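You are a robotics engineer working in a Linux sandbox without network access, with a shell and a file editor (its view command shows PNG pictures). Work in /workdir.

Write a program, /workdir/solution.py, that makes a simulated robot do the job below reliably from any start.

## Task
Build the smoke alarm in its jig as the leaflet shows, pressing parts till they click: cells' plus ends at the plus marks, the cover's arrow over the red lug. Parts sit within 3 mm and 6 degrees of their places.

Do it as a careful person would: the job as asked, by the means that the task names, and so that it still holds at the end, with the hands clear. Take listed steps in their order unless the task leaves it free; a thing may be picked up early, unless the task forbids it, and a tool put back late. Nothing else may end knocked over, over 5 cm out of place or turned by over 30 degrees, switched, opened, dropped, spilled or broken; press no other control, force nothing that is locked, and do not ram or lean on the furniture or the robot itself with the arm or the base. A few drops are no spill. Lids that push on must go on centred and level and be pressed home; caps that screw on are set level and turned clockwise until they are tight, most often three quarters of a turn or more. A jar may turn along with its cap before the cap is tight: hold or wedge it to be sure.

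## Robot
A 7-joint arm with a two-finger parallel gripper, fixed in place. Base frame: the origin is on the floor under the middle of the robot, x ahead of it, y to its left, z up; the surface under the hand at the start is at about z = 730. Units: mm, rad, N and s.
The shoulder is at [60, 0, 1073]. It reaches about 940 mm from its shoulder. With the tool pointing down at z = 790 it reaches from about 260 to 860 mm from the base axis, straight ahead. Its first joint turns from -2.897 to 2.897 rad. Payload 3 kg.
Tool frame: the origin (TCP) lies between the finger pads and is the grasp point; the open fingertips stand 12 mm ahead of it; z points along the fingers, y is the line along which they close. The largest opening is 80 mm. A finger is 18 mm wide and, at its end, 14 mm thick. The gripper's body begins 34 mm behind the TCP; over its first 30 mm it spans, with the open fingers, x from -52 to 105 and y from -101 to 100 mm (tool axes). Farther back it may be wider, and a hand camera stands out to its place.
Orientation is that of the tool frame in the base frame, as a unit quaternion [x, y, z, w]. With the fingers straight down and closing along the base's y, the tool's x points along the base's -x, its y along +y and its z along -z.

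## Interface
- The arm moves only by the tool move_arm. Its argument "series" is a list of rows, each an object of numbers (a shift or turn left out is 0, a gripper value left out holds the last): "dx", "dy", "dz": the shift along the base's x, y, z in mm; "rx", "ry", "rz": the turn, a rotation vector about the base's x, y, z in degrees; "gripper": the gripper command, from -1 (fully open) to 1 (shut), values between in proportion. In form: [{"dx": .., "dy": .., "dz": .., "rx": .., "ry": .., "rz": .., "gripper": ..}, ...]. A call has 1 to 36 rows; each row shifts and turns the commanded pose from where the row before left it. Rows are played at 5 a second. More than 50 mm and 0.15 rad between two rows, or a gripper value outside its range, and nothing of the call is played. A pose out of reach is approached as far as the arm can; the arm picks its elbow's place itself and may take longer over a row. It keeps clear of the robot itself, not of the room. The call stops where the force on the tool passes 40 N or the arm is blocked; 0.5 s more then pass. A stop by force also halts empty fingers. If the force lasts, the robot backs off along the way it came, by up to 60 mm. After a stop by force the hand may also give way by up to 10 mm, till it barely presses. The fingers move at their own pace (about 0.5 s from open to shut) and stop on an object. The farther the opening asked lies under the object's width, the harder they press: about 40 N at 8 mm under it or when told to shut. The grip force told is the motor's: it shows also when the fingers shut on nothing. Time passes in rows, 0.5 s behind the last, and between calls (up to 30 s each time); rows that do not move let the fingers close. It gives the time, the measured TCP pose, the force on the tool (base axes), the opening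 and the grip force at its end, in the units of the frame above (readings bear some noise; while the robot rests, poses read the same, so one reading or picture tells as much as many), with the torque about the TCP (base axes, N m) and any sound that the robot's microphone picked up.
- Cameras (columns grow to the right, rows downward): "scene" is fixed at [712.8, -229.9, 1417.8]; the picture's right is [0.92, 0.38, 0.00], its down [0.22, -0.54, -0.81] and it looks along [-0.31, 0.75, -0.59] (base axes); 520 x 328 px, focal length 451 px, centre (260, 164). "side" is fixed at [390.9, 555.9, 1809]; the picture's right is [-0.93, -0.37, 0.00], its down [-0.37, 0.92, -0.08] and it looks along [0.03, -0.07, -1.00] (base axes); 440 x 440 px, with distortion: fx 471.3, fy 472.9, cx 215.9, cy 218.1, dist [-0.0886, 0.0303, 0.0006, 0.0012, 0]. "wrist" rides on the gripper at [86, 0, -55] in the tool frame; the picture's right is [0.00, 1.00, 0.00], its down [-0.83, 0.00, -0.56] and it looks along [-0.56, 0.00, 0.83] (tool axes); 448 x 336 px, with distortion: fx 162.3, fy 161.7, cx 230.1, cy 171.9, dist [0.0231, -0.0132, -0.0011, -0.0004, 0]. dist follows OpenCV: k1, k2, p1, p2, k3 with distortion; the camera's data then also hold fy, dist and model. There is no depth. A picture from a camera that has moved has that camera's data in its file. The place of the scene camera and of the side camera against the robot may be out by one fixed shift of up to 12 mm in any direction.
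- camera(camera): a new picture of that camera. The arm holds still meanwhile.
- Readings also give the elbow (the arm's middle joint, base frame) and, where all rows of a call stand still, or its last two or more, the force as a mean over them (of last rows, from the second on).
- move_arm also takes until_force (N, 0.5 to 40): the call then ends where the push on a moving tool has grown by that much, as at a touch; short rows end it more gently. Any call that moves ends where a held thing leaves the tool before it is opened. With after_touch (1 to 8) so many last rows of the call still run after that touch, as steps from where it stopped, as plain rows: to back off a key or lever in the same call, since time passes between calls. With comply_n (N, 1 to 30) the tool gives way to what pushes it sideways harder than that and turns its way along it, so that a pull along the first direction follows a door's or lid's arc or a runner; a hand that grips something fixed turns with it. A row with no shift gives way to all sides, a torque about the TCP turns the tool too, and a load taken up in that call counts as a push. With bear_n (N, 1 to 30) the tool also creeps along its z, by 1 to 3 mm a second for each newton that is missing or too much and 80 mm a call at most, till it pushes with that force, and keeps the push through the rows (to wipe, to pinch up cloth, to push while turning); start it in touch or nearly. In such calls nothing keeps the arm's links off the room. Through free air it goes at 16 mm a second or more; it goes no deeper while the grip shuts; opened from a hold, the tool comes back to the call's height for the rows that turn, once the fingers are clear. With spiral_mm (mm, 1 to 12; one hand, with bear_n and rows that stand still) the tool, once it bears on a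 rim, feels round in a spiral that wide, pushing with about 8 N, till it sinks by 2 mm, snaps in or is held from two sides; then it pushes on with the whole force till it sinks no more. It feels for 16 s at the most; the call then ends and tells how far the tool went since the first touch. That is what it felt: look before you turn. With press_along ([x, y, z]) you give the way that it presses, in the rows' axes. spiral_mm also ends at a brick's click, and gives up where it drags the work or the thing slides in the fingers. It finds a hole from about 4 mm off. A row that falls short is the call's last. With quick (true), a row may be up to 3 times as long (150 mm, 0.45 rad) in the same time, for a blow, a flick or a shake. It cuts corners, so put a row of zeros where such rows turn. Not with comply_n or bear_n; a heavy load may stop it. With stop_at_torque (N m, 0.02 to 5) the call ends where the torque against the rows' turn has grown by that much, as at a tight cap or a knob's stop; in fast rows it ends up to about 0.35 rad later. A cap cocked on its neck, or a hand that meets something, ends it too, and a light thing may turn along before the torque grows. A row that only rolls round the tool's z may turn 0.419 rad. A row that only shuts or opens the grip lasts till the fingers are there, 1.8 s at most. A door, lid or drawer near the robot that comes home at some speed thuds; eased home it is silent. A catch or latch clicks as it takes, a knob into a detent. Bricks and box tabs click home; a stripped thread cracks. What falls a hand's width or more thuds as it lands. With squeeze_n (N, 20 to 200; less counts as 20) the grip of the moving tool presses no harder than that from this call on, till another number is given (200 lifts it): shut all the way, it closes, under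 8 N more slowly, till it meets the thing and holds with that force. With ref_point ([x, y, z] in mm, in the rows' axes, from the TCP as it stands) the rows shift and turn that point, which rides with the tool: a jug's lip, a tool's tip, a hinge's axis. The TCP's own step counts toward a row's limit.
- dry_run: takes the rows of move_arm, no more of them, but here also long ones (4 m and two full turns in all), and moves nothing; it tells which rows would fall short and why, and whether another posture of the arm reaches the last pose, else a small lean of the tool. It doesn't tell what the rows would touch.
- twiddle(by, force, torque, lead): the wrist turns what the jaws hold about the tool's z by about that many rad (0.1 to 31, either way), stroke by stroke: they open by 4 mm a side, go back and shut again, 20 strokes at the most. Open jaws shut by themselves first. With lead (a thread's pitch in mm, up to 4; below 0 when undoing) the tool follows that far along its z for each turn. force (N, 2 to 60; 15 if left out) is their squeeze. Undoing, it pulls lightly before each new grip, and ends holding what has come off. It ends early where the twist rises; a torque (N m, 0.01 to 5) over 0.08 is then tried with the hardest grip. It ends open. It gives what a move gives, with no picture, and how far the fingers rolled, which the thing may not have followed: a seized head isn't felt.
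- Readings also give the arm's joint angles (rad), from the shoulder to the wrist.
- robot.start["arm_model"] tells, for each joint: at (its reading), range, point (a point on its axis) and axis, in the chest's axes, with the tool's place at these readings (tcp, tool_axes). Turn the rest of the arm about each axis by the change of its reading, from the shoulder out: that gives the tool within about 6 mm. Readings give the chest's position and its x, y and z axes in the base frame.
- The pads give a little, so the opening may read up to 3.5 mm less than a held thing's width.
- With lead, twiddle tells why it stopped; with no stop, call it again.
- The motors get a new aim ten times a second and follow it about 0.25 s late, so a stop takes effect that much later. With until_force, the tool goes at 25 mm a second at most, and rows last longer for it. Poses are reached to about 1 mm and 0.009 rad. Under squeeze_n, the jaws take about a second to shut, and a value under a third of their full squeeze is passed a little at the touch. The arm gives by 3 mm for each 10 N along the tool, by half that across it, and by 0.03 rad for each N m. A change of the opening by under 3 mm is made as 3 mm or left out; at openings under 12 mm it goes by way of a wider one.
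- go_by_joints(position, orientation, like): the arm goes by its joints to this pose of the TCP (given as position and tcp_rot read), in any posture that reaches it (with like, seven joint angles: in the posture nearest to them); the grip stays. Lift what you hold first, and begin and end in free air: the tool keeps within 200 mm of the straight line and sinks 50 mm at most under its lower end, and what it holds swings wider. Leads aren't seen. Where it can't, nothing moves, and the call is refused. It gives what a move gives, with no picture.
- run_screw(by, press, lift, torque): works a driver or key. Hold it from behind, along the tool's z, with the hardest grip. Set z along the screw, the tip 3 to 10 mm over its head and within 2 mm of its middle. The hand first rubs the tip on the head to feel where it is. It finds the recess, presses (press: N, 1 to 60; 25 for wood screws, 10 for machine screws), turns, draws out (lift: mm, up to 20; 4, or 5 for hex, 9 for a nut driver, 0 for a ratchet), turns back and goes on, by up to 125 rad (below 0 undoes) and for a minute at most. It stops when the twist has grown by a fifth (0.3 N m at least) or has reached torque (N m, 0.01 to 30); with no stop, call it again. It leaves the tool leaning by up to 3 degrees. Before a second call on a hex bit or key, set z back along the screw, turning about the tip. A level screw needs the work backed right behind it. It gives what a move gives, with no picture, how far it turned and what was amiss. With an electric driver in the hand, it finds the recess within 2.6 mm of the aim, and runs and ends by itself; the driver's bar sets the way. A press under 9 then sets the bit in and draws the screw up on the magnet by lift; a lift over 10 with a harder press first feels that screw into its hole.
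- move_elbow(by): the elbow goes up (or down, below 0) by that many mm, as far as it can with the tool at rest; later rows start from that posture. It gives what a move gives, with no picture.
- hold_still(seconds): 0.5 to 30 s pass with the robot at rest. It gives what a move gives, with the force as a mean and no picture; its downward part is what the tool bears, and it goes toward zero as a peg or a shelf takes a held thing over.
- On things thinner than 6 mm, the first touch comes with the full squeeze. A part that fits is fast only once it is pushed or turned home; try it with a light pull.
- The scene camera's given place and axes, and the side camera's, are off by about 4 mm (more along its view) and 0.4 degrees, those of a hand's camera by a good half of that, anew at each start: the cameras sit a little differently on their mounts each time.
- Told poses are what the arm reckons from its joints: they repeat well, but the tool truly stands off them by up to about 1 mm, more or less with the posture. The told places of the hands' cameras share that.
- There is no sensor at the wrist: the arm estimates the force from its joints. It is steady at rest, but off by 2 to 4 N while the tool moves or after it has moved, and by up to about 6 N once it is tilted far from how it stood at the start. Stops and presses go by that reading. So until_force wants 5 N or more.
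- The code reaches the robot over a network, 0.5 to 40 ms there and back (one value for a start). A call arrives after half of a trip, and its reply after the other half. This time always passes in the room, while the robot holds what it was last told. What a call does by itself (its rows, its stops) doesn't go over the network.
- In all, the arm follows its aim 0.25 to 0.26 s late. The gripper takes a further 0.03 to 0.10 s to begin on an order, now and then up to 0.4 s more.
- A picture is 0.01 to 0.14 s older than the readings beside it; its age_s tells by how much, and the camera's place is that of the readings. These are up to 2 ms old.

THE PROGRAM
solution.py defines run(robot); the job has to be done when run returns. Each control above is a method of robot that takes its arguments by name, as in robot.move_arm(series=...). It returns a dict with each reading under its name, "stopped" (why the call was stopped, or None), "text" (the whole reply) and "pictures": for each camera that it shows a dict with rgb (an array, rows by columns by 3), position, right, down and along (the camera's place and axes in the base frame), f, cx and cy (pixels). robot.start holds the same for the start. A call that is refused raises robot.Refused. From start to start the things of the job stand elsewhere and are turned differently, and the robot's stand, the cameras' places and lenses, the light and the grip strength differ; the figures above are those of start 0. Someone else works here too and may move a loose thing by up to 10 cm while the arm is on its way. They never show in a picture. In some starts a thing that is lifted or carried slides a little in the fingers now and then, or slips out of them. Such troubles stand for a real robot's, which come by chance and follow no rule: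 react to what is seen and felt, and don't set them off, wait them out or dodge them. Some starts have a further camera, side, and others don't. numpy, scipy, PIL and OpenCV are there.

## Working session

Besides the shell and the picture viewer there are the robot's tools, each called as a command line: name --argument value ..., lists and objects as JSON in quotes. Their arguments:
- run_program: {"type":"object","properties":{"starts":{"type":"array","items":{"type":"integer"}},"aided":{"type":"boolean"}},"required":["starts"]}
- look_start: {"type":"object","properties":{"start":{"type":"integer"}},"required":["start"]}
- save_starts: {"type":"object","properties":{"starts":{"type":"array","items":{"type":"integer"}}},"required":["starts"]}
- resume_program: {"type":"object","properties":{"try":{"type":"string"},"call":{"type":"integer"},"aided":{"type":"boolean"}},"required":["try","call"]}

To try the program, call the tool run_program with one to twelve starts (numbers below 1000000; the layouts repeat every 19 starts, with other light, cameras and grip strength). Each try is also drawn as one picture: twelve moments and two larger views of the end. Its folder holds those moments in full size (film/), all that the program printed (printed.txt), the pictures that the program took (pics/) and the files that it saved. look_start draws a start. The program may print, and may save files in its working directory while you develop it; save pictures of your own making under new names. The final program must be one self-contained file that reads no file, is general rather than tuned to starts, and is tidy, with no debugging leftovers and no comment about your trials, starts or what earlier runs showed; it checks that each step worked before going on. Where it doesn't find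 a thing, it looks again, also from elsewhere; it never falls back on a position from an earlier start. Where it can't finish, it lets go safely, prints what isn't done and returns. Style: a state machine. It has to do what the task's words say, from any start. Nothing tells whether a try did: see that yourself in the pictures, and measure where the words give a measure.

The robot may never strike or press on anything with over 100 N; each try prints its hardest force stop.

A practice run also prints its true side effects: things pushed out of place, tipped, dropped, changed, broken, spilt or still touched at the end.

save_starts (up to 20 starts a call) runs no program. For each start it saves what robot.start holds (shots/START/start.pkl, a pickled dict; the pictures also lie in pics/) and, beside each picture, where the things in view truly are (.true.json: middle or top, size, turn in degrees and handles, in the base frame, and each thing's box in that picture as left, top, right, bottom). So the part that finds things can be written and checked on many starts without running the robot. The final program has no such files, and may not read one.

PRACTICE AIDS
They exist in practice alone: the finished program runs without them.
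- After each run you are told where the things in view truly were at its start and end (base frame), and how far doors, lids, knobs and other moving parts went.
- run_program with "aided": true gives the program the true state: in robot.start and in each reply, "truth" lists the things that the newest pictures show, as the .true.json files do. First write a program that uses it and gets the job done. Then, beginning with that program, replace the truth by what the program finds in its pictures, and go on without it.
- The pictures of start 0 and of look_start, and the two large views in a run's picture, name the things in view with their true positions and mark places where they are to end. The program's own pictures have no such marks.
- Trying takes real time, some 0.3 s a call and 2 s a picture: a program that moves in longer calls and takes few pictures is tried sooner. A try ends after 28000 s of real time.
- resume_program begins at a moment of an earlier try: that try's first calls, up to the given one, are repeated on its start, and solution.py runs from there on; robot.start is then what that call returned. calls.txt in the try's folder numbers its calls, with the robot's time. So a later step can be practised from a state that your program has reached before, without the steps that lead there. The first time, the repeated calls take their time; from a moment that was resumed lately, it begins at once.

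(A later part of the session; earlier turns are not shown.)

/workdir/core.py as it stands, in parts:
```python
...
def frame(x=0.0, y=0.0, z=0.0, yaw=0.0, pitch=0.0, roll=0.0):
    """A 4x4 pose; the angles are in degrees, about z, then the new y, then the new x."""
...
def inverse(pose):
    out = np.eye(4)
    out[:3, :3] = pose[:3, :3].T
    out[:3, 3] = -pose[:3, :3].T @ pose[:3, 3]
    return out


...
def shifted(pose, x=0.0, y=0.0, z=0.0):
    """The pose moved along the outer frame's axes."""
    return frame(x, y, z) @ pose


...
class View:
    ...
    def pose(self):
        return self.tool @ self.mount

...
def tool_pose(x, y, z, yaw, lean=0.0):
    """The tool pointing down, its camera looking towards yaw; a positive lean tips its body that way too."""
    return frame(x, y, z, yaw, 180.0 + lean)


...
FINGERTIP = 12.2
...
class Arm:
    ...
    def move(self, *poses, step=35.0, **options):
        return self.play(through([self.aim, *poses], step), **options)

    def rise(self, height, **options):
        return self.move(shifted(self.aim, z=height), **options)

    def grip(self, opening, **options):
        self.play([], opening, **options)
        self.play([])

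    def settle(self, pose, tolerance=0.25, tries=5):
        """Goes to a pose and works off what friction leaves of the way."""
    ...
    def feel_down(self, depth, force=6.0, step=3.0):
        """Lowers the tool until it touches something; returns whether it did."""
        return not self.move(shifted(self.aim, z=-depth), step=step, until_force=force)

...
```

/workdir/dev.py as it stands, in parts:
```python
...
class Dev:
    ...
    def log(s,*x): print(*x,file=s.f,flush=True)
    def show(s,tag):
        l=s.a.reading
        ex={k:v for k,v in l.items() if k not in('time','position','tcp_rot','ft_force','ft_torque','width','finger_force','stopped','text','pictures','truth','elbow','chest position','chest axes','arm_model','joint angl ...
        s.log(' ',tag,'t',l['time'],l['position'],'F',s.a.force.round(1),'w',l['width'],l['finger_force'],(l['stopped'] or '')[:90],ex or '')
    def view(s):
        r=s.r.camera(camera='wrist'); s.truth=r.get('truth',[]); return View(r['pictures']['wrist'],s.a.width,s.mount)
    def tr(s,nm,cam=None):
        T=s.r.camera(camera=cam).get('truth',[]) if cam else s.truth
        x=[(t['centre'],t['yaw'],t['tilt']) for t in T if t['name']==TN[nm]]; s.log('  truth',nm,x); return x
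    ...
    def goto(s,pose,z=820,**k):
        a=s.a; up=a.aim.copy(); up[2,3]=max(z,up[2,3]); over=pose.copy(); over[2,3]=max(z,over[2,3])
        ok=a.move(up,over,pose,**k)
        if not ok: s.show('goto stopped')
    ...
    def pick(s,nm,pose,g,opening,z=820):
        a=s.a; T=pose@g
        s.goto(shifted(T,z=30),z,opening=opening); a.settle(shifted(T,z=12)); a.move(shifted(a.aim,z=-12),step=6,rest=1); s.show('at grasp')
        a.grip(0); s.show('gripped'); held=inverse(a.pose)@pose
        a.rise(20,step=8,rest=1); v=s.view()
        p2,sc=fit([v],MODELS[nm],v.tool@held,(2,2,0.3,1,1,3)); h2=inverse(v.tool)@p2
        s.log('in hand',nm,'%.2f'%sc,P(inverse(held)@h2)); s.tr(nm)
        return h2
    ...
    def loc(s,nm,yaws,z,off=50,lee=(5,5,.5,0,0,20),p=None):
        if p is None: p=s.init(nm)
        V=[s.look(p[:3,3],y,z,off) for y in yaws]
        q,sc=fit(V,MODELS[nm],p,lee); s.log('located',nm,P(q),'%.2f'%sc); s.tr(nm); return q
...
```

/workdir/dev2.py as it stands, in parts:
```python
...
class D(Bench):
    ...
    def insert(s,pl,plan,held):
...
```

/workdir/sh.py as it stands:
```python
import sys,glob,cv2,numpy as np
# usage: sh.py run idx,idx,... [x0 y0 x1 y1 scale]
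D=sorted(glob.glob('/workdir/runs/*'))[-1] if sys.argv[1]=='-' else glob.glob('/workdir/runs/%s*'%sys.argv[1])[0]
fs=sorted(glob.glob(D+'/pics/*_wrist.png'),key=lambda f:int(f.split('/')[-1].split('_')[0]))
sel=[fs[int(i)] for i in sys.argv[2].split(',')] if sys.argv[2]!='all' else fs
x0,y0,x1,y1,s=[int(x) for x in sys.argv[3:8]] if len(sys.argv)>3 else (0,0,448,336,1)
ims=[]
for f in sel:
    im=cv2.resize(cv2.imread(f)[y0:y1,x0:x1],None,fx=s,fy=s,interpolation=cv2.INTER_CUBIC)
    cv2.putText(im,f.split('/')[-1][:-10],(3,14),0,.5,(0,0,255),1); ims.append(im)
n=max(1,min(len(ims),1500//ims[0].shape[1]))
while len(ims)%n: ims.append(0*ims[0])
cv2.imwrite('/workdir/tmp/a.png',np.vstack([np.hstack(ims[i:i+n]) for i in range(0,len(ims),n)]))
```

```bash
cd /workdir && D=$(ls -d runs/* | tail -1); cut -c1-150 $D/log.txt | sed 's/stopped in row.*/STOP/' | grep -v -e 'at grasp' -e 'opened' -e 'eased'
```

```text
[519.60980508  51.73708207 751.40642923]
  poke dz 1.90 t 455.3 [519.9, 51.2, 785.8] F [-1.7 -1.5  2.1] w 0.0 24.5 STOP
  press dz 1.90[-0.02, -0.04, 0.18] t 456.4 [520.0, 51.3, 785.8] F [-2.  -1.6  4. ] w 0.0 24.5  
  press dz 1.80[-0.02, 0.0, 0.16] t 457.5 [520.3, 51.3, 785.7] F [-2.4 -1.5  6.5] w 0.0 24.1  
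  press dz 1.70[-0.03, 0.0, 0.14] t 458.6 [520.0, 51.1, 785.6] F [-1.7 -0.8  8.4] w 0.0 24.1  
  truth pipe [([520.0, 51.0, 762.0], -15.0, 0, [751.0, 773.0])]
  truth board [([541.0, 11.0, 758.0], -90.0, 1, [748.0, 768.0])]
  press dz 1.40[0.07, 0.03, 0.16] t 459.8 [519.9, 51.7, 785.3] F [-2.5 -1.8 12.3] w 0.0 24.1  
  press dz 1.10[0.06, 0.13, 0.16] t 460.9 [520.2, 51.6, 785.0] F [-2.8 -0.3 14. ] w 0.0 24.4  
  press dz 0.30[0.18, 0.14, 0.1] t 462.0 [519.7, 51.7, 784.2] F [-2.4  0.3 14.8] w 0.0 24.0  
  truth pipe [([520.0, 51.0, 761.0], -15.0, 2, [749.0, 772.0])]
  truth board [([539.0, 12.0, 763.0], -90.0, 9, [744.0, 782.0])]
  press dz 0.20[0.18, 0.11, 0.1] t 463.2 [519.9, 51.7, 784.1] F [-4.   0.9 19. ] w 0.0 24.3  
  press dz 0.10[0.22, 0.14, 0.11] t 464.3 [519.7, 51.6, 784.0] F [-3.6  1.7 21. ] w 0.0 24.2  
  press dz 0.30[0.29, 0.12, 0.1] t 465.4 [520.7, 50.8, 784.2] F [-5.4  1.4 24.6] w 0.0 24.1  
  truth pipe [([520.0, 51.0, 761.0], -15.0, 4, [749.0, 773.0])]
  truth board [([540.0, 12.0, 762.0], -90.0, 7, [745.0, 779.0])]
  press dz 0.10[0.3, 0.15, 0.1] t 466.6 [519.4, 51.3, 784.0] F [-4.8  1.6 27.6] w 0.0 24.4  
  press dz 0.10[0.33, 0.18, 0.08] t 467.7 [519.5, 51.3, 784.0] F [-5.3  1.4 28.7] w 0.0 24.0  
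  press dz 0.30[0.2, 0.17, 0.07] t 468.8 [520.6, 51.2, 784.2] F [-7.3  2.6 33.8] w 0.0 24.5  
  truth pipe [([520.0, 51.0, 761.0], -15.0, 4, [749.0, 772.0])]
  truth board [([540.0, 12.0, 763.0], -90.0, 9, [744.0, 782.0])]
  press dz 0.20[0.23, 0.21, 0.1] t 470.0 [520.1, 51.3, 784.1] F [-6.7  3.2 35.3] w 0.0 24.2  
  press dz 2.00[-0.14, 0.08, 0.2] t 470.9 [521.4, 51.4, 785.9] F [-8.6  2.3 39.9] w 0.2 0.0 STOP
  truth pipe [([520.0, 51.0, 762.0], -22.0, 0, [751.0, 773.0])]
  poke dz 2.00 t 481.7 [520.3, 55.0, 785.9] F [-1.4 -0.7  4. ] w 0.0 0.1 STOP
  press dz 2.00[0.05, 0.03, 0.22] t 482.9 [520.4, 55.0, 785.9] F [-1.3 -0.9  3.6] w 0.0 0.1  
  press dz 1.90[0.02, 0.09, 0.2] t 484.0 [520.1, 54.8, 785.8] F [-0.4 -0.1  5.3] w 0.0 0.0  
  press dz 1.80[0.05, 0.15, 0.18] t 485.1 [520.7, 55.0, 785.7] F [-1.6 -0.8  8. ] w 0.0 0.1  
  truth pipe [([521.0, 50.0, 762.0], -22.0, 1, [751.0, 773.0])]
  truth board [([541.0, 10.0, 758.0], -90.0, 1, [748.0, 768.0])]
  press dz 1.50[0.04, 0.18, 0.18] t 486.3 [520.8, 54.8, 785.4] F [-2.2 -0.4 12.6] w 0.0 0.1  
  press dz 1.20[0.05, 0.17, 0.19] t 487.4 [520.5, 55.9, 785.1] F [-2.7 -1.2 14.6] w 0.0 0.2  
  press dz 0.30[0.0, 0.27, 0.16] t 488.5 [519.9, 55.0, 784.2] F [-1.9  1.8 16.3] w 0.0 0.0  
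  truth pipe [([520.0, 51.0, 761.0], -22.0, 0, [749.0, 772.0])]
  truth board [([540.0, 12.0, 764.0], -90.0, 10, [744.0, 783.0])]
  press dz 0.40[0.0, 0.27, 0.13] t 489.7 [520.3, 55.0, 784.3] F [-3.   2.2 18.4] w 0.0 0.1  
  press dz 0.20[-0.07, 0.31, 0.11] t 490.8 [520.5, 55.8, 784.1] F [-3.9  1.2 20.3] w 0.0 0.4  
  press dz 0.20[-0.04, 0.31, 0.11] t 491.9 [520.4, 55.5, 784.1] F [-3.8  2.3 22.5] w 0.0 0.3  
  truth pipe [([520.0, 51.0, 761.0], -22.0, 2, [749.0, 772.0])]
  truth board [([539.0, 12.0, 764.0], -90.0, 10, [744.0, 783.0])]
  press dz 0.20[-0.01, 0.37, 0.07] t 493.1 [520.6, 55.0, 784.1] F [-4.9  3.5 25.3] w 0.0 0.0  
  press dz -0.00[-0.01, 0.36, 0.05] t 494.2 [520.1, 55.2, 783.9] F [-5.   3.7 29.7] w 0.0 0.1  
  press dz 0.10[-0.03, 0.33, 0.01] t 495.3 [520.8, 55.1, 784.0] F [-7.4  4.2 32.8] w 0.0 0.1  
  truth pipe [([520.0, 51.0, 761.0], -22.0, 3, [749.0, 772.0])]
  truth board [([540.0, 11.0, 763.0], -90.0, 9, [745.0, 781.0])]
  press dz -0.00[-0.04, 0.28, 0.02] t 496.5 [520.6, 55.3, 783.9] F [-7.   3.9 34.6] w 0.0 0.2  
  press dz 0.10[-0.01, 0.3, 0.01] t 497.6 [520.8, 55.1, 784.0] F [-7.7  4.9 37.4] w 0.0 0.1  
  truth pipe [([519.0, 50.0, 762.0], -25.0, 0, [751.0, 773.0])]
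  poke dz 1.90 t 505.4 [520.2, 52.2, 785.8] F [-0.1 -1.5  0.7] w 0.0 0.1 STOP
  press dz 1.90[0.03, 0.09, 0.3] t 506.6 [520.4, 52.2, 785.8] F [-0.1 -1.2  1.7] w 0.0 0.0  
  press dz 1.80[0.03, 0.11, 0.21] t 507.7 [520.5, 52.2, 785.7] F [ 0.  -1.2  4.1] w 0.0 0.1  
  press dz 1.70[0.01, 0.1, 0.22] t 508.8 [520.3, 52.1, 785.6] F [-0.2 -1.   6.5] w 0.0 0.1  
  truth pipe [([519.0, 50.0, 762.0], -25.0, 0, [751.0, 773.0])]
  truth board [([540.0, 10.0, 758.0], -89.0, 1, [748.0, 768.0])]
  press dz 1.60[0.05, 0.18, 0.16] t 509.9 [520.5, 51.8, 785.5] F [-1.3 -0.9 12.1] w 0.0 0.0  
  press dz 1.30[0.06, 0.14, 0.13] t 511.1 [520.3, 52.3, 785.2] F [-1.9 -0.6 13.8] w 0.0 0.2  
  press dz 0.50[0.1, 0.18, 0.16] t 512.2 [520.4, 52.1, 784.4] F [-2.7  0.3 14.2] w 0.0 0.0  
  truth pipe [([519.0, 50.0, 761.0], -25.0, 2, [749.0, 773.0])]
  truth board [([539.0, 11.0, 762.0], -89.0, 8, [745.0, 780.0])]
  press dz 0.10[0.07, 0.18, 0.18] t 513.4 [520.5, 52.3, 784.0] F [-3.8  0.6 17.6] w 0.0 0.1  
  press dz 0.10[0.05, 0.18, 0.16] t 514.5 [520.6, 52.4, 784.0] F [-4.1  0.7 20.2] w 0.0 0.1  
  press dz -0.00[0.02, 0.19, 0.15] t 515.6 [520.7, 52.6, 783.9] F [-4.8  0.7 22.6] w 0.0 0.0  
  truth pipe [([519.0, 50.0, 761.0], -25.0, 2, [749.0, 772.0])]
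  truth board [([539.0, 11.0, 764.0], -89.0, 10, [744.0, 784.0])]
  press dz 0.10[0.02, 0.19, 0.16] t 516.7 [520.9, 52.6, 784.0] F [-5.7  0.4 25.1] w 0.0 0.1  
  press dz 0.10[0.0, 0.25, 0.15] t 517.9 [521.0, 52.7, 784.0] F [-6.5  0.3 27.7] w 0.0 0.0  
  press dz 0.20[-0.01, 0.31, 0.15] t 519.0 [520.8, 53.3, 784.1] F [-8.8  0.5 32.9] w 0.0 0.1  
  truth pipe [([519.0, 51.0, 761.0], -25.0, 3, [749.0, 772.0])]
  truth board [([539.0, 12.0, 765.0], -90.0, 13, [743.0, 787.0])]
  press dz 0.20[0.05, 0.45, 0.25] t 520.1 [520.9, 53.1, 784.1] F [-10.3   1.1  36. ] w 0.0 0.1  
  press dz -0.00[0.1, 0.38, 0.28] t 521.3 [520.8, 52.7, 783.9] F [-8.8  1.6 37.6] w 0.0 0.2  
  truth pipe [([519.0, 50.0, 762.0], -27.0, 0, [751.0, 773.0])]
```

```bash
cd /workdir
sed -n 44,56p runs/008_start6/calls.txt; cat > solution.py <<'E'
import sys; sys.path.insert(0,'/workdir')
from dev import *
def run(robot):
    d=Dev(robot,'/workdir/tmp/st_board.pkl'); a=d.a; sh=d.S['shell']
    for x,y,yaw in((0,0,90),(-50,0,90),(24,-22,90),(-24,-22,90),(28,22,90),(-25,5,0)):
        d.goto(sh@tool_pose(x,y,20+FINGERTIP,yaw),790,opening=0); a.feel_down(20,6,2); d.log('touch',x,y,round(a.pose[2,3]-FINGERTIP,2))
    for y in(0,90,180):
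      for c in((-24,-22),(28,22)):
        d.goto(sh@tool_pose(*c,22+FINGERTIP,y+90),790,opening=40,rest=1); d.view()
    p=d.loc('board',(0,90),790,30)
    h=d.pick('board',p,tool_pose(46.1,19.1,8+FINGERTIP,0),24)
    T=sh@frame(z=8)@inverse(h); d.goto(shifted(T,z=22),800); a.settle(shifted(T,z=12))
    for i in range(14): a.rise(-1,rest=2); d.show('down %.2f'%(a.pose[2,3]-T[2,3]))
    a.move(shifted(a.aim,z=a.pose[2,3]-a.aim[2,3])); a.grip(20); a.rise(40)
    U=sh@tool_pose(0,0,9.7+FINGERTIP,90); d.goto(shifted(U,z=10),795,opening=0); a.feel_down(14,6,2); d.show('touch')
    a.rise(-11,step=2,rest=12); d.show('held')
    for step in(2,3.5):
        a.rise(-14,step=step); d.show('hard'); a.move(shifted(U,z=3),rest=1); a.feel_down(8,6,2); d.show('touch'); a.rise(-10,step=2)
    a.rise(40); d.view(); d.tr('board')
E
```

```text
44 58.0 s move_arm
45 58.8 s move_arm
46 59.9 s move_arm
47 62.0 s move_arm
48 62.0 s camera
49 65.6 s move_arm
50 65.6 s camera
51 69.2 s move_arm
52 69.2 s camera
53 72.7 s move_arm
54 72.8 s camera
55 75.9 s move_arm
56 76.8 s move_arm
```

resume_program --try "008_start6" --call 50 --aided true

```text
start 6: the program ran to its end; ended at 175 s after 78 calls; force stops 4, the hardest at 46 N; side effects: none; picture: runs/015_start6/film.png
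truly, at the start (base frame, mm): alarm shell middle [590.0, 278.0, 738.0], turned -85.0 degrees; green circuit board middle [446.0, 120.0, 739.0], turned 12.0 degrees; insect screen middle [646.0, 130.0, 743.0], turned -18.0 degrees; black sensor chamber middle [399.0, 199.0, 735.0], turned 179.0 degrees; orange emitter middle [434.0, 20.0, 734.0], turned 110.0 degrees; purple receiver middle [356.0, -153.0, 734.0], turned -97.0 degrees; brass horn middle [343.0, 122.0, 738.0], turned -16.0 degrees; blue radio module middle [655.0, -54.0, 736.0], turned 13.0 degrees; red light pipe middle [463.0, -90.0, 736.0], turned -108.0 degrees; grey chamber lid middle [373.0, -21.0, 736.0], turned 65.0 degrees; purple cell middle [371.0, 336.0, 737.0], turned 80.0 degrees; purple cell middle [445.0, 250.0, 740.0], turned -89.0 degrees; alarm cover middle [539.0, -232.0, 752.0], turned 33.0 degrees; teal test button middle [504.0, -105.0, 736.0], turned -160.0 degrees; yellow dust cap middle [376.0, -330.0, 744.0], turned -172.0 degrees; leaflet middle [789.0, 10.0, 863.0], turned -90.0 degrees
truly, at the end (base frame, mm): alarm shell middle [540.0, -27.0, 752.0], turned -173.0 degrees; green circuit board middle [538.0, 7.0, 767.0], turned -85.0 degrees; insect screen middle [646.0, 130.0, 743.0], turned -18.0 degrees; black sensor chamber middle [399.0, 199.0, 735.0], turned 179.0 degrees; orange emitter middle [434.0, 20.0, 734.0], turned 110.0 degrees; purple receiver middle [356.0, -153.0, 734.0], turned -97.0 degrees; brass horn middle [343.0, 122.0, 738.0], turned -16.0 degrees; blue radio module middle [655.0, -54.0, 736.0], turned 13.0 degrees; red light pipe middle [463.0, -90.0, 736.0], turned -108.0 degrees; grey chamber lid middle [373.0, -21.0, 736.0], turned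 65.0 degrees; purple cell middle [371.0, 336.0, 737.0], turned 80.0 degrees; purple cell middle [445.0, 250.0, 740.0], turned -89.0 degrees; alarm cover middle [539.0, -232.0, 752.0], turned 33.0 degrees; teal test button middle [504.0, -105.0, 736.0], turned -160.0 degrees; yellow dust cap middle [376.0, -330.0, 744.0], turned -172.0 degrees; leaflet middle [789.0, 10.0, 863.0], turned -90.0 degrees
```

```bash
cd /workdir && D=$(ls -d runs/* | tail -1); cut -c1-150 $D/log.txt | sed 's/stopped in row.*/STOP/' | grep -v -e 'at grasp' -e 'opened' -e 'eased'; cat $D/sounds.txt; python3 sh.py - 1,2,3,4,5,6 150 100 310 240 3
```

```text
touch 0 0 748.1
touch -50 0 748.1
touch 24 -22 748.0
touch -24 -22 756.3
touch 28 22 756.0
touch -25 5 748.2
located board [445.75 120.62 730.14 | 12.4 0.0 0.0] 0.87
  truth board [([446.0, 120.0, 739.0], 12.0, 0)]
  gripped t 126.7 [486.9, 149.2, 750.5] F [0.1 0.4 0.7] w 11.8 30.6  
in hand board 0.78 [0.59 -0.60 0.05 | 0.5 -0.1 0.1]
  truth board [([446.0, 120.0, 759.0], 13.0, 0)]
  down 10.89 t 138.5 [560.0, -35.7, 779.9] F [ 0.3 -0.5  0.1] w 11.8 31.0  
  down 10.59 t 139.6 [560.0, -35.7, 779.6] F [ 0.1 -0.8  2.2] w 11.8 30.6  
  down 9.69 t 140.7 [560.5, -35.8, 778.7] F [ 0.3 -1.   3.3] w 11.8 30.7  
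  down 8.99 t 141.8 [560.5, -36.2, 778.0] F [ 0.3 -0.7  3.6] w 11.8 31.2  
  down 7.89 t 143.0 [560.2, -35.3, 776.9] F [ 0.8 -1.1  3. ] w 11.8 30.8  
  down 7.09 t 144.1 [559.7, -35.5, 776.1] F [ 2.2 -0.7  3.4] w 11.8 31.1  
  down 6.09 t 145.2 [559.8, -35.6, 775.1] F [ 1.2 -1.5  3.7] w 11.8 30.7  
  down 5.19 t 146.3 [560.1, -36.2, 774.2] F [ 1.4 -0.4  3.8] w 11.8 31.5  
  down 4.69 t 147.4 [560.1, -36.5, 773.7] F [ 1.5 -1.   5.7] w 11.8 31.2  
  down 4.69 t 148.6 [560.1, -36.5, 773.7] F [ 1.1 -1.5  8.4] w 11.8 31.1  
  down 4.69 t 149.7 [560.1, -36.4, 773.7] F [ 0.3 -1.3 11. ] w 11.8 30.9  
  down 4.69 t 150.8 [560.2, -36.5, 773.7] F [-0.4 -1.  13.3] w 11.8 31.4  
  down 4.49 t 151.9 [560.3, -36.5, 773.5] F [-1.  -1.  15.7] w 11.8 31.2  
  down 4.39 t 153.1 [560.5, -36.6, 773.4] F [-1.6 -0.9 18. ] w 11.8 31.1  
  touch t 160.5 [540.5, 9.6, 777.7] F [ 0.5 -2.   2.6] w 0.0 24.2 STOP
  held t 164.7 [540.9, 10.1, 777.2] F [-6.2 -0.7 29.1] w 0.0 23.9  
  hard t 166.0 [542.3, 11.2, 777.5] F [-0.3  0.7  5.9] w 0.1 0.4 STOP
  touch t 167.9 [542.8, 11.4, 777.4] F [-3.7 -0.5  7.8] w 0.0 0.1 STOP
  hard t 170.3 [544.8, 12.0, 777.5] F [-3.2  0.2  7. ] w 0.0 0.1 STOP
  touch t 172.2 [545.3, 11.6, 777.6] F [-2.4 -0.7  7.3] w 0.0 0.2 STOP
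  truth board [([538.0, 7.0, 767.0], -85.0, 5)]cat: runs/015_start6/sounds.txt: No such file or directory
```

View /workdir/tmp/a.png

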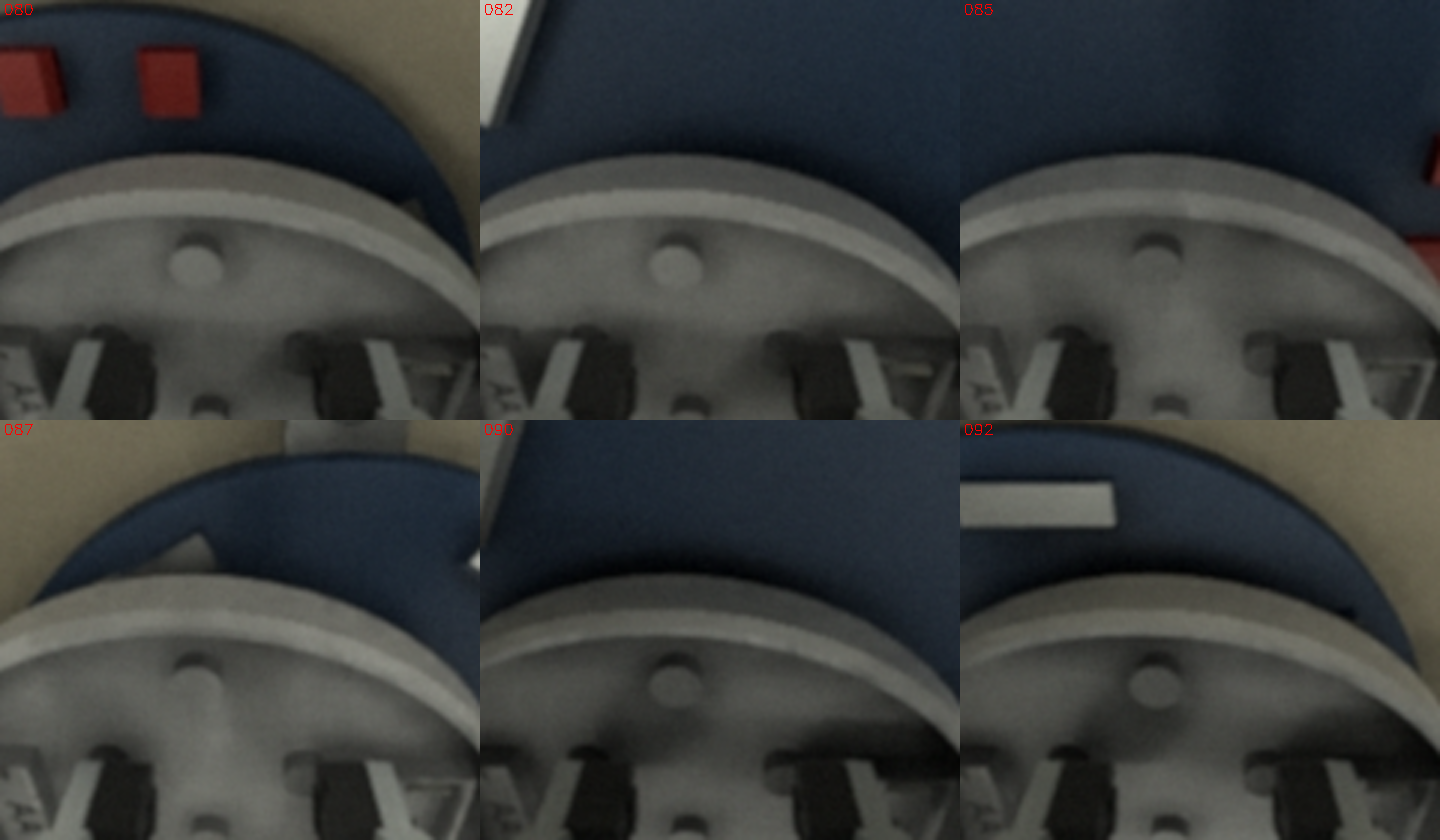

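```bash
cd /workdir && wc -l src/*.py dev.py dev2.py && cat build.py sh.py
```

```text
   63 src/a_base.py
  181 src/b_model.py
  245 src/c_view.py
   65 src/d_kin.py
  111 src/e_arm.py
  106 src/f_room.py
   99 src/g_grips.py
  104 src/i_bench.py
  115 src/k_job.py
  106 dev.py
   83 dev2.py
 1278 total
import glob,sys
src=''.join(open(f).read() for f in sorted(glob.glob('/workdir/src/*.py')))
open('/workdir/core.py','w').write(src)
if len(sys.argv)>1: open('/workdir/solution.py','w').write(src)
import sys,glob,cv2,numpy as np
# usage: sh.py run idx,idx,... [x0 y0 x1 y1 scale]
D=sorted(glob.glob('/workdir/runs/*'))[-1] if sys.argv[1]=='-' else glob.glob('/workdir/runs/%s*'%sys.argv[1])[0]
fs=sorted(glob.glob(D+'/pics/*_wrist.png'),key=lambda f:int(f.split('/')[-1].split('_')[0]))
sel=[fs[int(i)] for i in sys.argv[2].split(',')] if sys.argv[2]!='all' else fs
x0,y0,x1,y1,s=[int(x) for x in sys.argv[3:8]] if len(sys.argv)>3 else (0,0,448,336,1)
ims=[]
for f in sel:
    im=cv2.resize(cv2.imread(f)[y0:y1,x0:x1],None,fx=s,fy=s,interpolation=cv2.INTER_CUBIC)
    cv2.putText(im,f.split('/')[-1][:-10],(3,14),0,.5,(0,0,255),1); ims.append(im)
n=max(1,min(len(ims),1500//ims[0].shape[1]))
while len(ims)%n: ims.append(0*ims[0])
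cv2.imwrite('/workdir/tmp/a.png',np.vstack([np.hstack(ims[i:i+n]) for i in range(0,len(ims),n)]))
```

```bash
cd /workdir && cat src/a_base.py src/b_model.py
```

```text
import math
from dataclasses import dataclass, replace
from functools import cached_property, lru_cache

import cv2
import numpy as np
from scipy import ndimage
from scipy.spatial.transform import Rotation


# ---------------------------------------------------------------- frames

def frame(x=0.0, y=0.0, z=0.0, yaw=0.0, pitch=0.0, roll=0.0):
    """A 4x4 pose; the angles are in degrees, about z, then the new y, then the new x."""
    a, b, c = math.radians(yaw), math.radians(pitch), math.radians(roll)
    ca, sa, cb, sb, cc, sc = math.cos(a), math.sin(a), math.cos(b), math.sin(b), math.cos(c), math.sin(c)
    return np.array([[ca * cb, ca * sb * sc - sa * cc, ca * sb * cc + sa * sc, x],
                     [sa * cb, sa * sb * sc + ca * cc, sa * sb * cc - ca * sc, y],
                     [-sb, cb * sc, cb * cc, z],
                     [0.0, 0.0, 0.0, 1.0]])


def inverse(pose):
    out = np.eye(4)
    out[:3, :3] = pose[:3, :3].T
    out[:3, 3] = -pose[:3, :3].T @ pose[:3, 3]
    return out


def apply(pose, points):
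    return np.asarray(points, float) @ pose[:3, :3].T + pose[:3, 3]


def shifted(pose, x=0.0, y=0.0, z=0.0):
    """The pose moved along the outer frame's axes."""
    return frame(x, y, z) @ pose


def nudged(pose, twist, about):
    """The pose moved by twist[:3] and turned by the rotation vector twist[3:] about a point."""
    turn = cv2.Rodrigues(np.asarray(twist[3:], float))[0]
    out = np.eye(4)
    out[:3, :3] = turn @ pose[:3, :3]
    out[:3, 3] = turn @ (pose[:3, 3] - about) + about + twist[:3]
    return out


def turn_between(start, end):
    """Rotation vector that takes the axes of one pose to those of another."""
    return Rotation.from_matrix(end[:3, :3] @ start[:3, :3].T).as_rotvec()


def norm(vector):
    return float(np.linalg.norm(vector))


def heading(vector):
    return math.degrees(math.atan2(vector[1], vector[0]))


def wrap(degrees):
    return (degrees + 180.0) % 360.0 - 180.0


# ---------------------------------------------------------------- solid models

# Colours as multiples of the table's colour.
COLOURS = {
    "table": (1.0, 1.0, 1.0), "white": (1.12, 1.18, 1.36), "black": (0.15, 0.16, 0.18),
    "grey": (0.42, 0.46, 0.56), "mesh": (0.36, 0.38, 0.40), "navy": (0.30, 0.45, 0.80),
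    "green": (0.20, 0.58, 0.36), "orange": (1.25, 0.60, 0.25), "purple": (0.52, 0.32, 0.95),
    "blue": (0.25, 0.50, 1.15), "red": (1.15, 0.28, 0.30), "teal": (0.25, 0.80, 0.85),
    "yellow": (1.25, 1.05, 0.20), "brass": (0.80, 0.58, 0.12), "indigo": (0.27, 0.24, 0.62),
    "lilac": (0.70, 0.52, 1.00),
}


@dataclass
class Solid:
    """An upright prism with a round or a square outline, hollow if it has a bore."""
    round: bool
    half: tuple
    z: tuple
    colour: str
    at: tuple = (0.0, 0.0)
    bore: tuple = None
    yaw: float = 0.0
    traced: bool = True


def disc(radius, z, colour, at=(0.0, 0.0), bore=None, traced=True):
    return Solid(True, (radius, radius), z, colour, at, bore and (bore, bore), 0.0, traced)


def block(half, z, colour, at=(0.0, 0.0), bore=None, yaw=0.0, traced=True):
    return Solid(False, half, z, colour, at, bore, yaw, traced)


def slab_span(start, step, low, high):
    step = np.where(np.abs(step) < 1e-9, 1e-9, step)
    a, b = (low - start) / step, (high - start) / step
    return np.minimum(a, b), np.maximum(a, b)


def outline_span(is_round, half, start, step):
    """Where flat rays enter and leave an outline."""
    if not is_round:
        (a0, a1), (b0, b1) = (slab_span(start[k], step[:, k], -half[k], half[k]) for k in (0, 1))
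        return np.maximum(a0, b0), np.minimum(a1, b1)
    a = (step ** 2).sum(1) + 1e-12
    b = step @ start
    square = b * b - a * (start @ start - half[0] ** 2)
    root = np.sqrt(np.maximum(square, 0.0))
    return np.where(square > 0, (-b - root) / a, np.inf), np.where(square > 0, (-b + root) / a, -np.inf)


def cast(solids, eye, rays):
    """For each ray from the eye: how far it goes and which solid it meets (-1: none)."""
    reach = np.full(len(rays), np.inf)
    met = np.full(len(rays), -1)
    for index, solid in enumerate(solids):
        axes = frame(yaw=solid.yaw)[:2, :2]
        start, step = (eye[:2] - solid.at) @ axes, rays[:, :2] @ axes
        z0, z1 = slab_span(eye[2], rays[:, 2], *solid.z)
        t0, t1 = outline_span(solid.round, solid.half, start, step)
        t0, t1 = np.maximum(t0, z0), np.minimum(t1, z1)
        if solid.bore:
            b0, b1 = outline_span(solid.round, solid.bore, start, step)
            t0 = np.where((b0 <= t0) & (t0 < b1), b1, t0)
        nearer = (t0 <= t1) & (t0 > 0) & (t0 < reach)
        reach[nearer], met[nearer] = t0[nearer], index
    return reach, met


def unit_outline(is_round, half, pitch):
    """Points along an outline, in units of its half sizes, and its directions there."""
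    if is_round:
        count = int(np.clip(2 * math.pi * half[0] / pitch, 12, 120))
        angle = (np.arange(count) + 0.5) * 2 * math.pi / count
        return np.c_[np.cos(angle), np.sin(angle)], np.c_[-np.sin(angle), np.cos(angle)]
    points, along = [], []
    for axis in (0, 1):
        span = max(0.2, 1 - 1.3 / half[axis])
        for t in np.linspace(-span, span, int(np.clip(2 * half[axis] / pitch, 2, 30))):
            for side in (-1.0, 1.0):
                points.append((side, t) if axis else (t, side))
                along.append((0.0, 1.0) if axis else (1.0, 0.0))
    return np.array(points), np.array(along)


def edge_marks(solids, eye, pitch):
    """Places on the solids' edges and silhouettes, as rows of
    (solid, on the bore?, u, v, w in units of the solid, direction of the edge)."""
    rows = []
    for index, solid in enumerate(solids):
        if not solid.traced:
            continue
        height = solid.z[1] - solid.z[0]
        for inner, half in enumerate((solid.half, solid.bore) if solid.bore else (solid.half,)):
            points, along = unit_outline(solid.round, half, pitch)
            ones = np.ones(len(points))
            for level in (1.0, 0.0) if height > 0.5 else (1.0,):
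                rows.append(np.c_[index * ones, inner * ones, points, level * ones, along, 0 * ones])
        if height < 3:
            continue
        corners = [(-1, -1), (-1, 1), (1, -1), (1, 1)]
        if solid.round:
            offset = eye[:2] - solid.at
            if norm(offset) <= solid.half[0]:
                continue
            middle, spread = math.atan2(offset[1], offset[0]), math.acos(solid.half[0] / norm(offset))
            corners = [(math.cos(middle + s), math.sin(middle + s)) for s in (-spread, spread)]
        levels = np.linspace(1.3 / height, 1 - 1.3 / height, max(2, int(height / pitch)))
        rows.append(np.array([(index, 0, u, v, w, 0, 0, 1) for u, v in corners for w in levels], float))
    return np.vstack(rows)


def mark_places(solids, marks):
    """Positions and directions of edge marks in the model's frame."""
    table = np.array([(*s.half, *(s.bore or s.half), *s.at, *s.z, math.radians(s.yaw)) for s in solids])
    row = table[marks[:, 0].astype(int)]
    flat = marks[:, 2:4] * np.where(marks[:, 1:2] > 0, row[:, 2:4], row[:, 0:2])
    cos, sin = np.cos(row[:, 8]), np.sin(row[:, 8])
    points = np.c_[row[:, 4] + cos * flat[:, 0] - sin * flat[:, 1], row[:, 5] + sin * flat[:, 0] + cos * flat[:, 1],
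                   row[:, 6] + marks[:, 4] * (row[:, 7] - row[:, 6])]
    return points, np.c_[cos * marks[:, 5] - sin * marks[:, 6], sin * marks[:, 5] + cos * marks[:, 6], marks[:, 7]]


# ---------------------------------------------------------------- the kit

def polar(radius, degrees):
    return radius * math.cos(math.radians(degrees)), radius * math.sin(math.radians(degrees))


def film(level):
    return level, level + 0.02


def optic(colour):
    lenses = [block((0.02, 1.65), (10.15, 13.45), "black", (side * 3.95, 0)) for side in (-1, 1)]
    return [block((3.95, 5.8), (0, 18.5), colour)] + lenses


JIG_TOP = 10.0
JIG = ([disc(87.8, (0, JIG_TOP), "navy")]
       + [block((3.3, 14.1), (JIG_TOP, 16.1), "white", polar(76.8, a), yaw=a) for a in (30, 90, 150, 210, 330)]
       + [block((5.0, 5.4), (JIG_TOP, 15.8), "red", (x, -76.5)) for x in (-13.05, 13.05)]
       + [block((9, 10), (0, 6), "mesh", (x, 0), traced=False) for x in (-97, 97)])

SHELL = ([disc(69.3, (0, 14.9), "white", bore=66.9), disc(67, (0, 3), "white", traced=False),
          block((6.55, 5.3), (0, 5.2), "red", (0, -74.4))]
         + [disc(5, (3, 8), "white", at, traced=False) for at in ((0, 0), (50, 0), (-50, 0), (-28, 22), (24, -22))]
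         + [disc(4, (3, 15), "white", at, traced=False) for at in ((-24, -22), (28, 22))]
         + [block((28.3, 9.9), (3, 9.4), "white", (0, y), (26.1, 7.7), traced=False) for y in (-47, 47)])

BOARD = ([block((58, 28.9), (0, 1.7), "green"),
          block((5.5, 6.55), film(1.7), "orange", (-8.1, 0.6)), block((5.5, 6.55), film(1.7), "purple", (8.1, 0.6)),
          disc(8.9, (1.7, 5.6), "black", (-43.1, 4.0), 6.5), disc(7.1, (1.7, 7.6), "white", (-40.2, -20.5), 5.2),
          block((7.05, 12.3), (1.7, 6.8), "black", (44.85, -11), (5.8, 10.6)),
          disc(6.3, (1.7, 18.8), "indigo", (46.1, 19.1), traced=False)]
         + [disc(2, (1.7, 7), "white", (0, y), traced=False) for y in (-13, 13)])

CHAMBER = [disc(19.65, (0, 9.25), "black", bore=17), disc(17, (0, 3), "black", traced=False),
           block((6.25, 8.3), (3, 7.3), "orange", (-8, 0), (4.4, 6.3)),
           block((6.25, 8.3), (3, 7.3), "purple", (8, 0), (4.4, 6.3))]

COVER = [disc(72.7, (0, 27.2), "white"), disc(26.6, (27.2, 41), "white", traced=False),
         disc(9, (27.2, 33), "white", (40, -21), 6, traced=False), disc(2.7, film(27.2), "red", (-40, -21)),
         block((2.6, 3.2), film(27.2), "red", (0, -57), traced=False)]

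MODELS = {
    "jig": JIG, "leaflet": [block((210, 150), (-2, 0), "white", (0, 150))],
    "shell": SHELL, "board": BOARD, "chamber": CHAMBER, "cover": COVER,
    "emitter": optic("orange"), "receiver": optic("purple"),
    "horn": [disc(12.25, (4.5, 16), "brass"), disc(6, (0, 4.5), "brass"), disc(2.7, film(16), "black")],
    "pipe": [disc(5.65, (6, 21.5), "red"), disc(4.15, (0, 6), "red")],
    "radio": [block((6.3, 11.3), (5.5, 19.5), "blue"), block((4.6, 9.8), (0, 5.5), "black")],
    "screen": [disc(22.3, (0, 26.5), "mesh")],
    "lid": [disc(22.3, (4.3, 11.8), "grey"), disc(19.5, (0, 4.3), "grey", traced=False)],
    "cell": [disc(6.85, (-24.3, 15), "indigo"), disc(6.85, (15, 24.3), "lilac")],
    "button": [disc(8.1, (6, 12.1), "teal"), disc(5.2, (0, 6), "teal")],
    "cap": [disc(29.5, (0, 16.1), "yellow"), disc(7.5, (16.1, 28), "yellow")],
}
```

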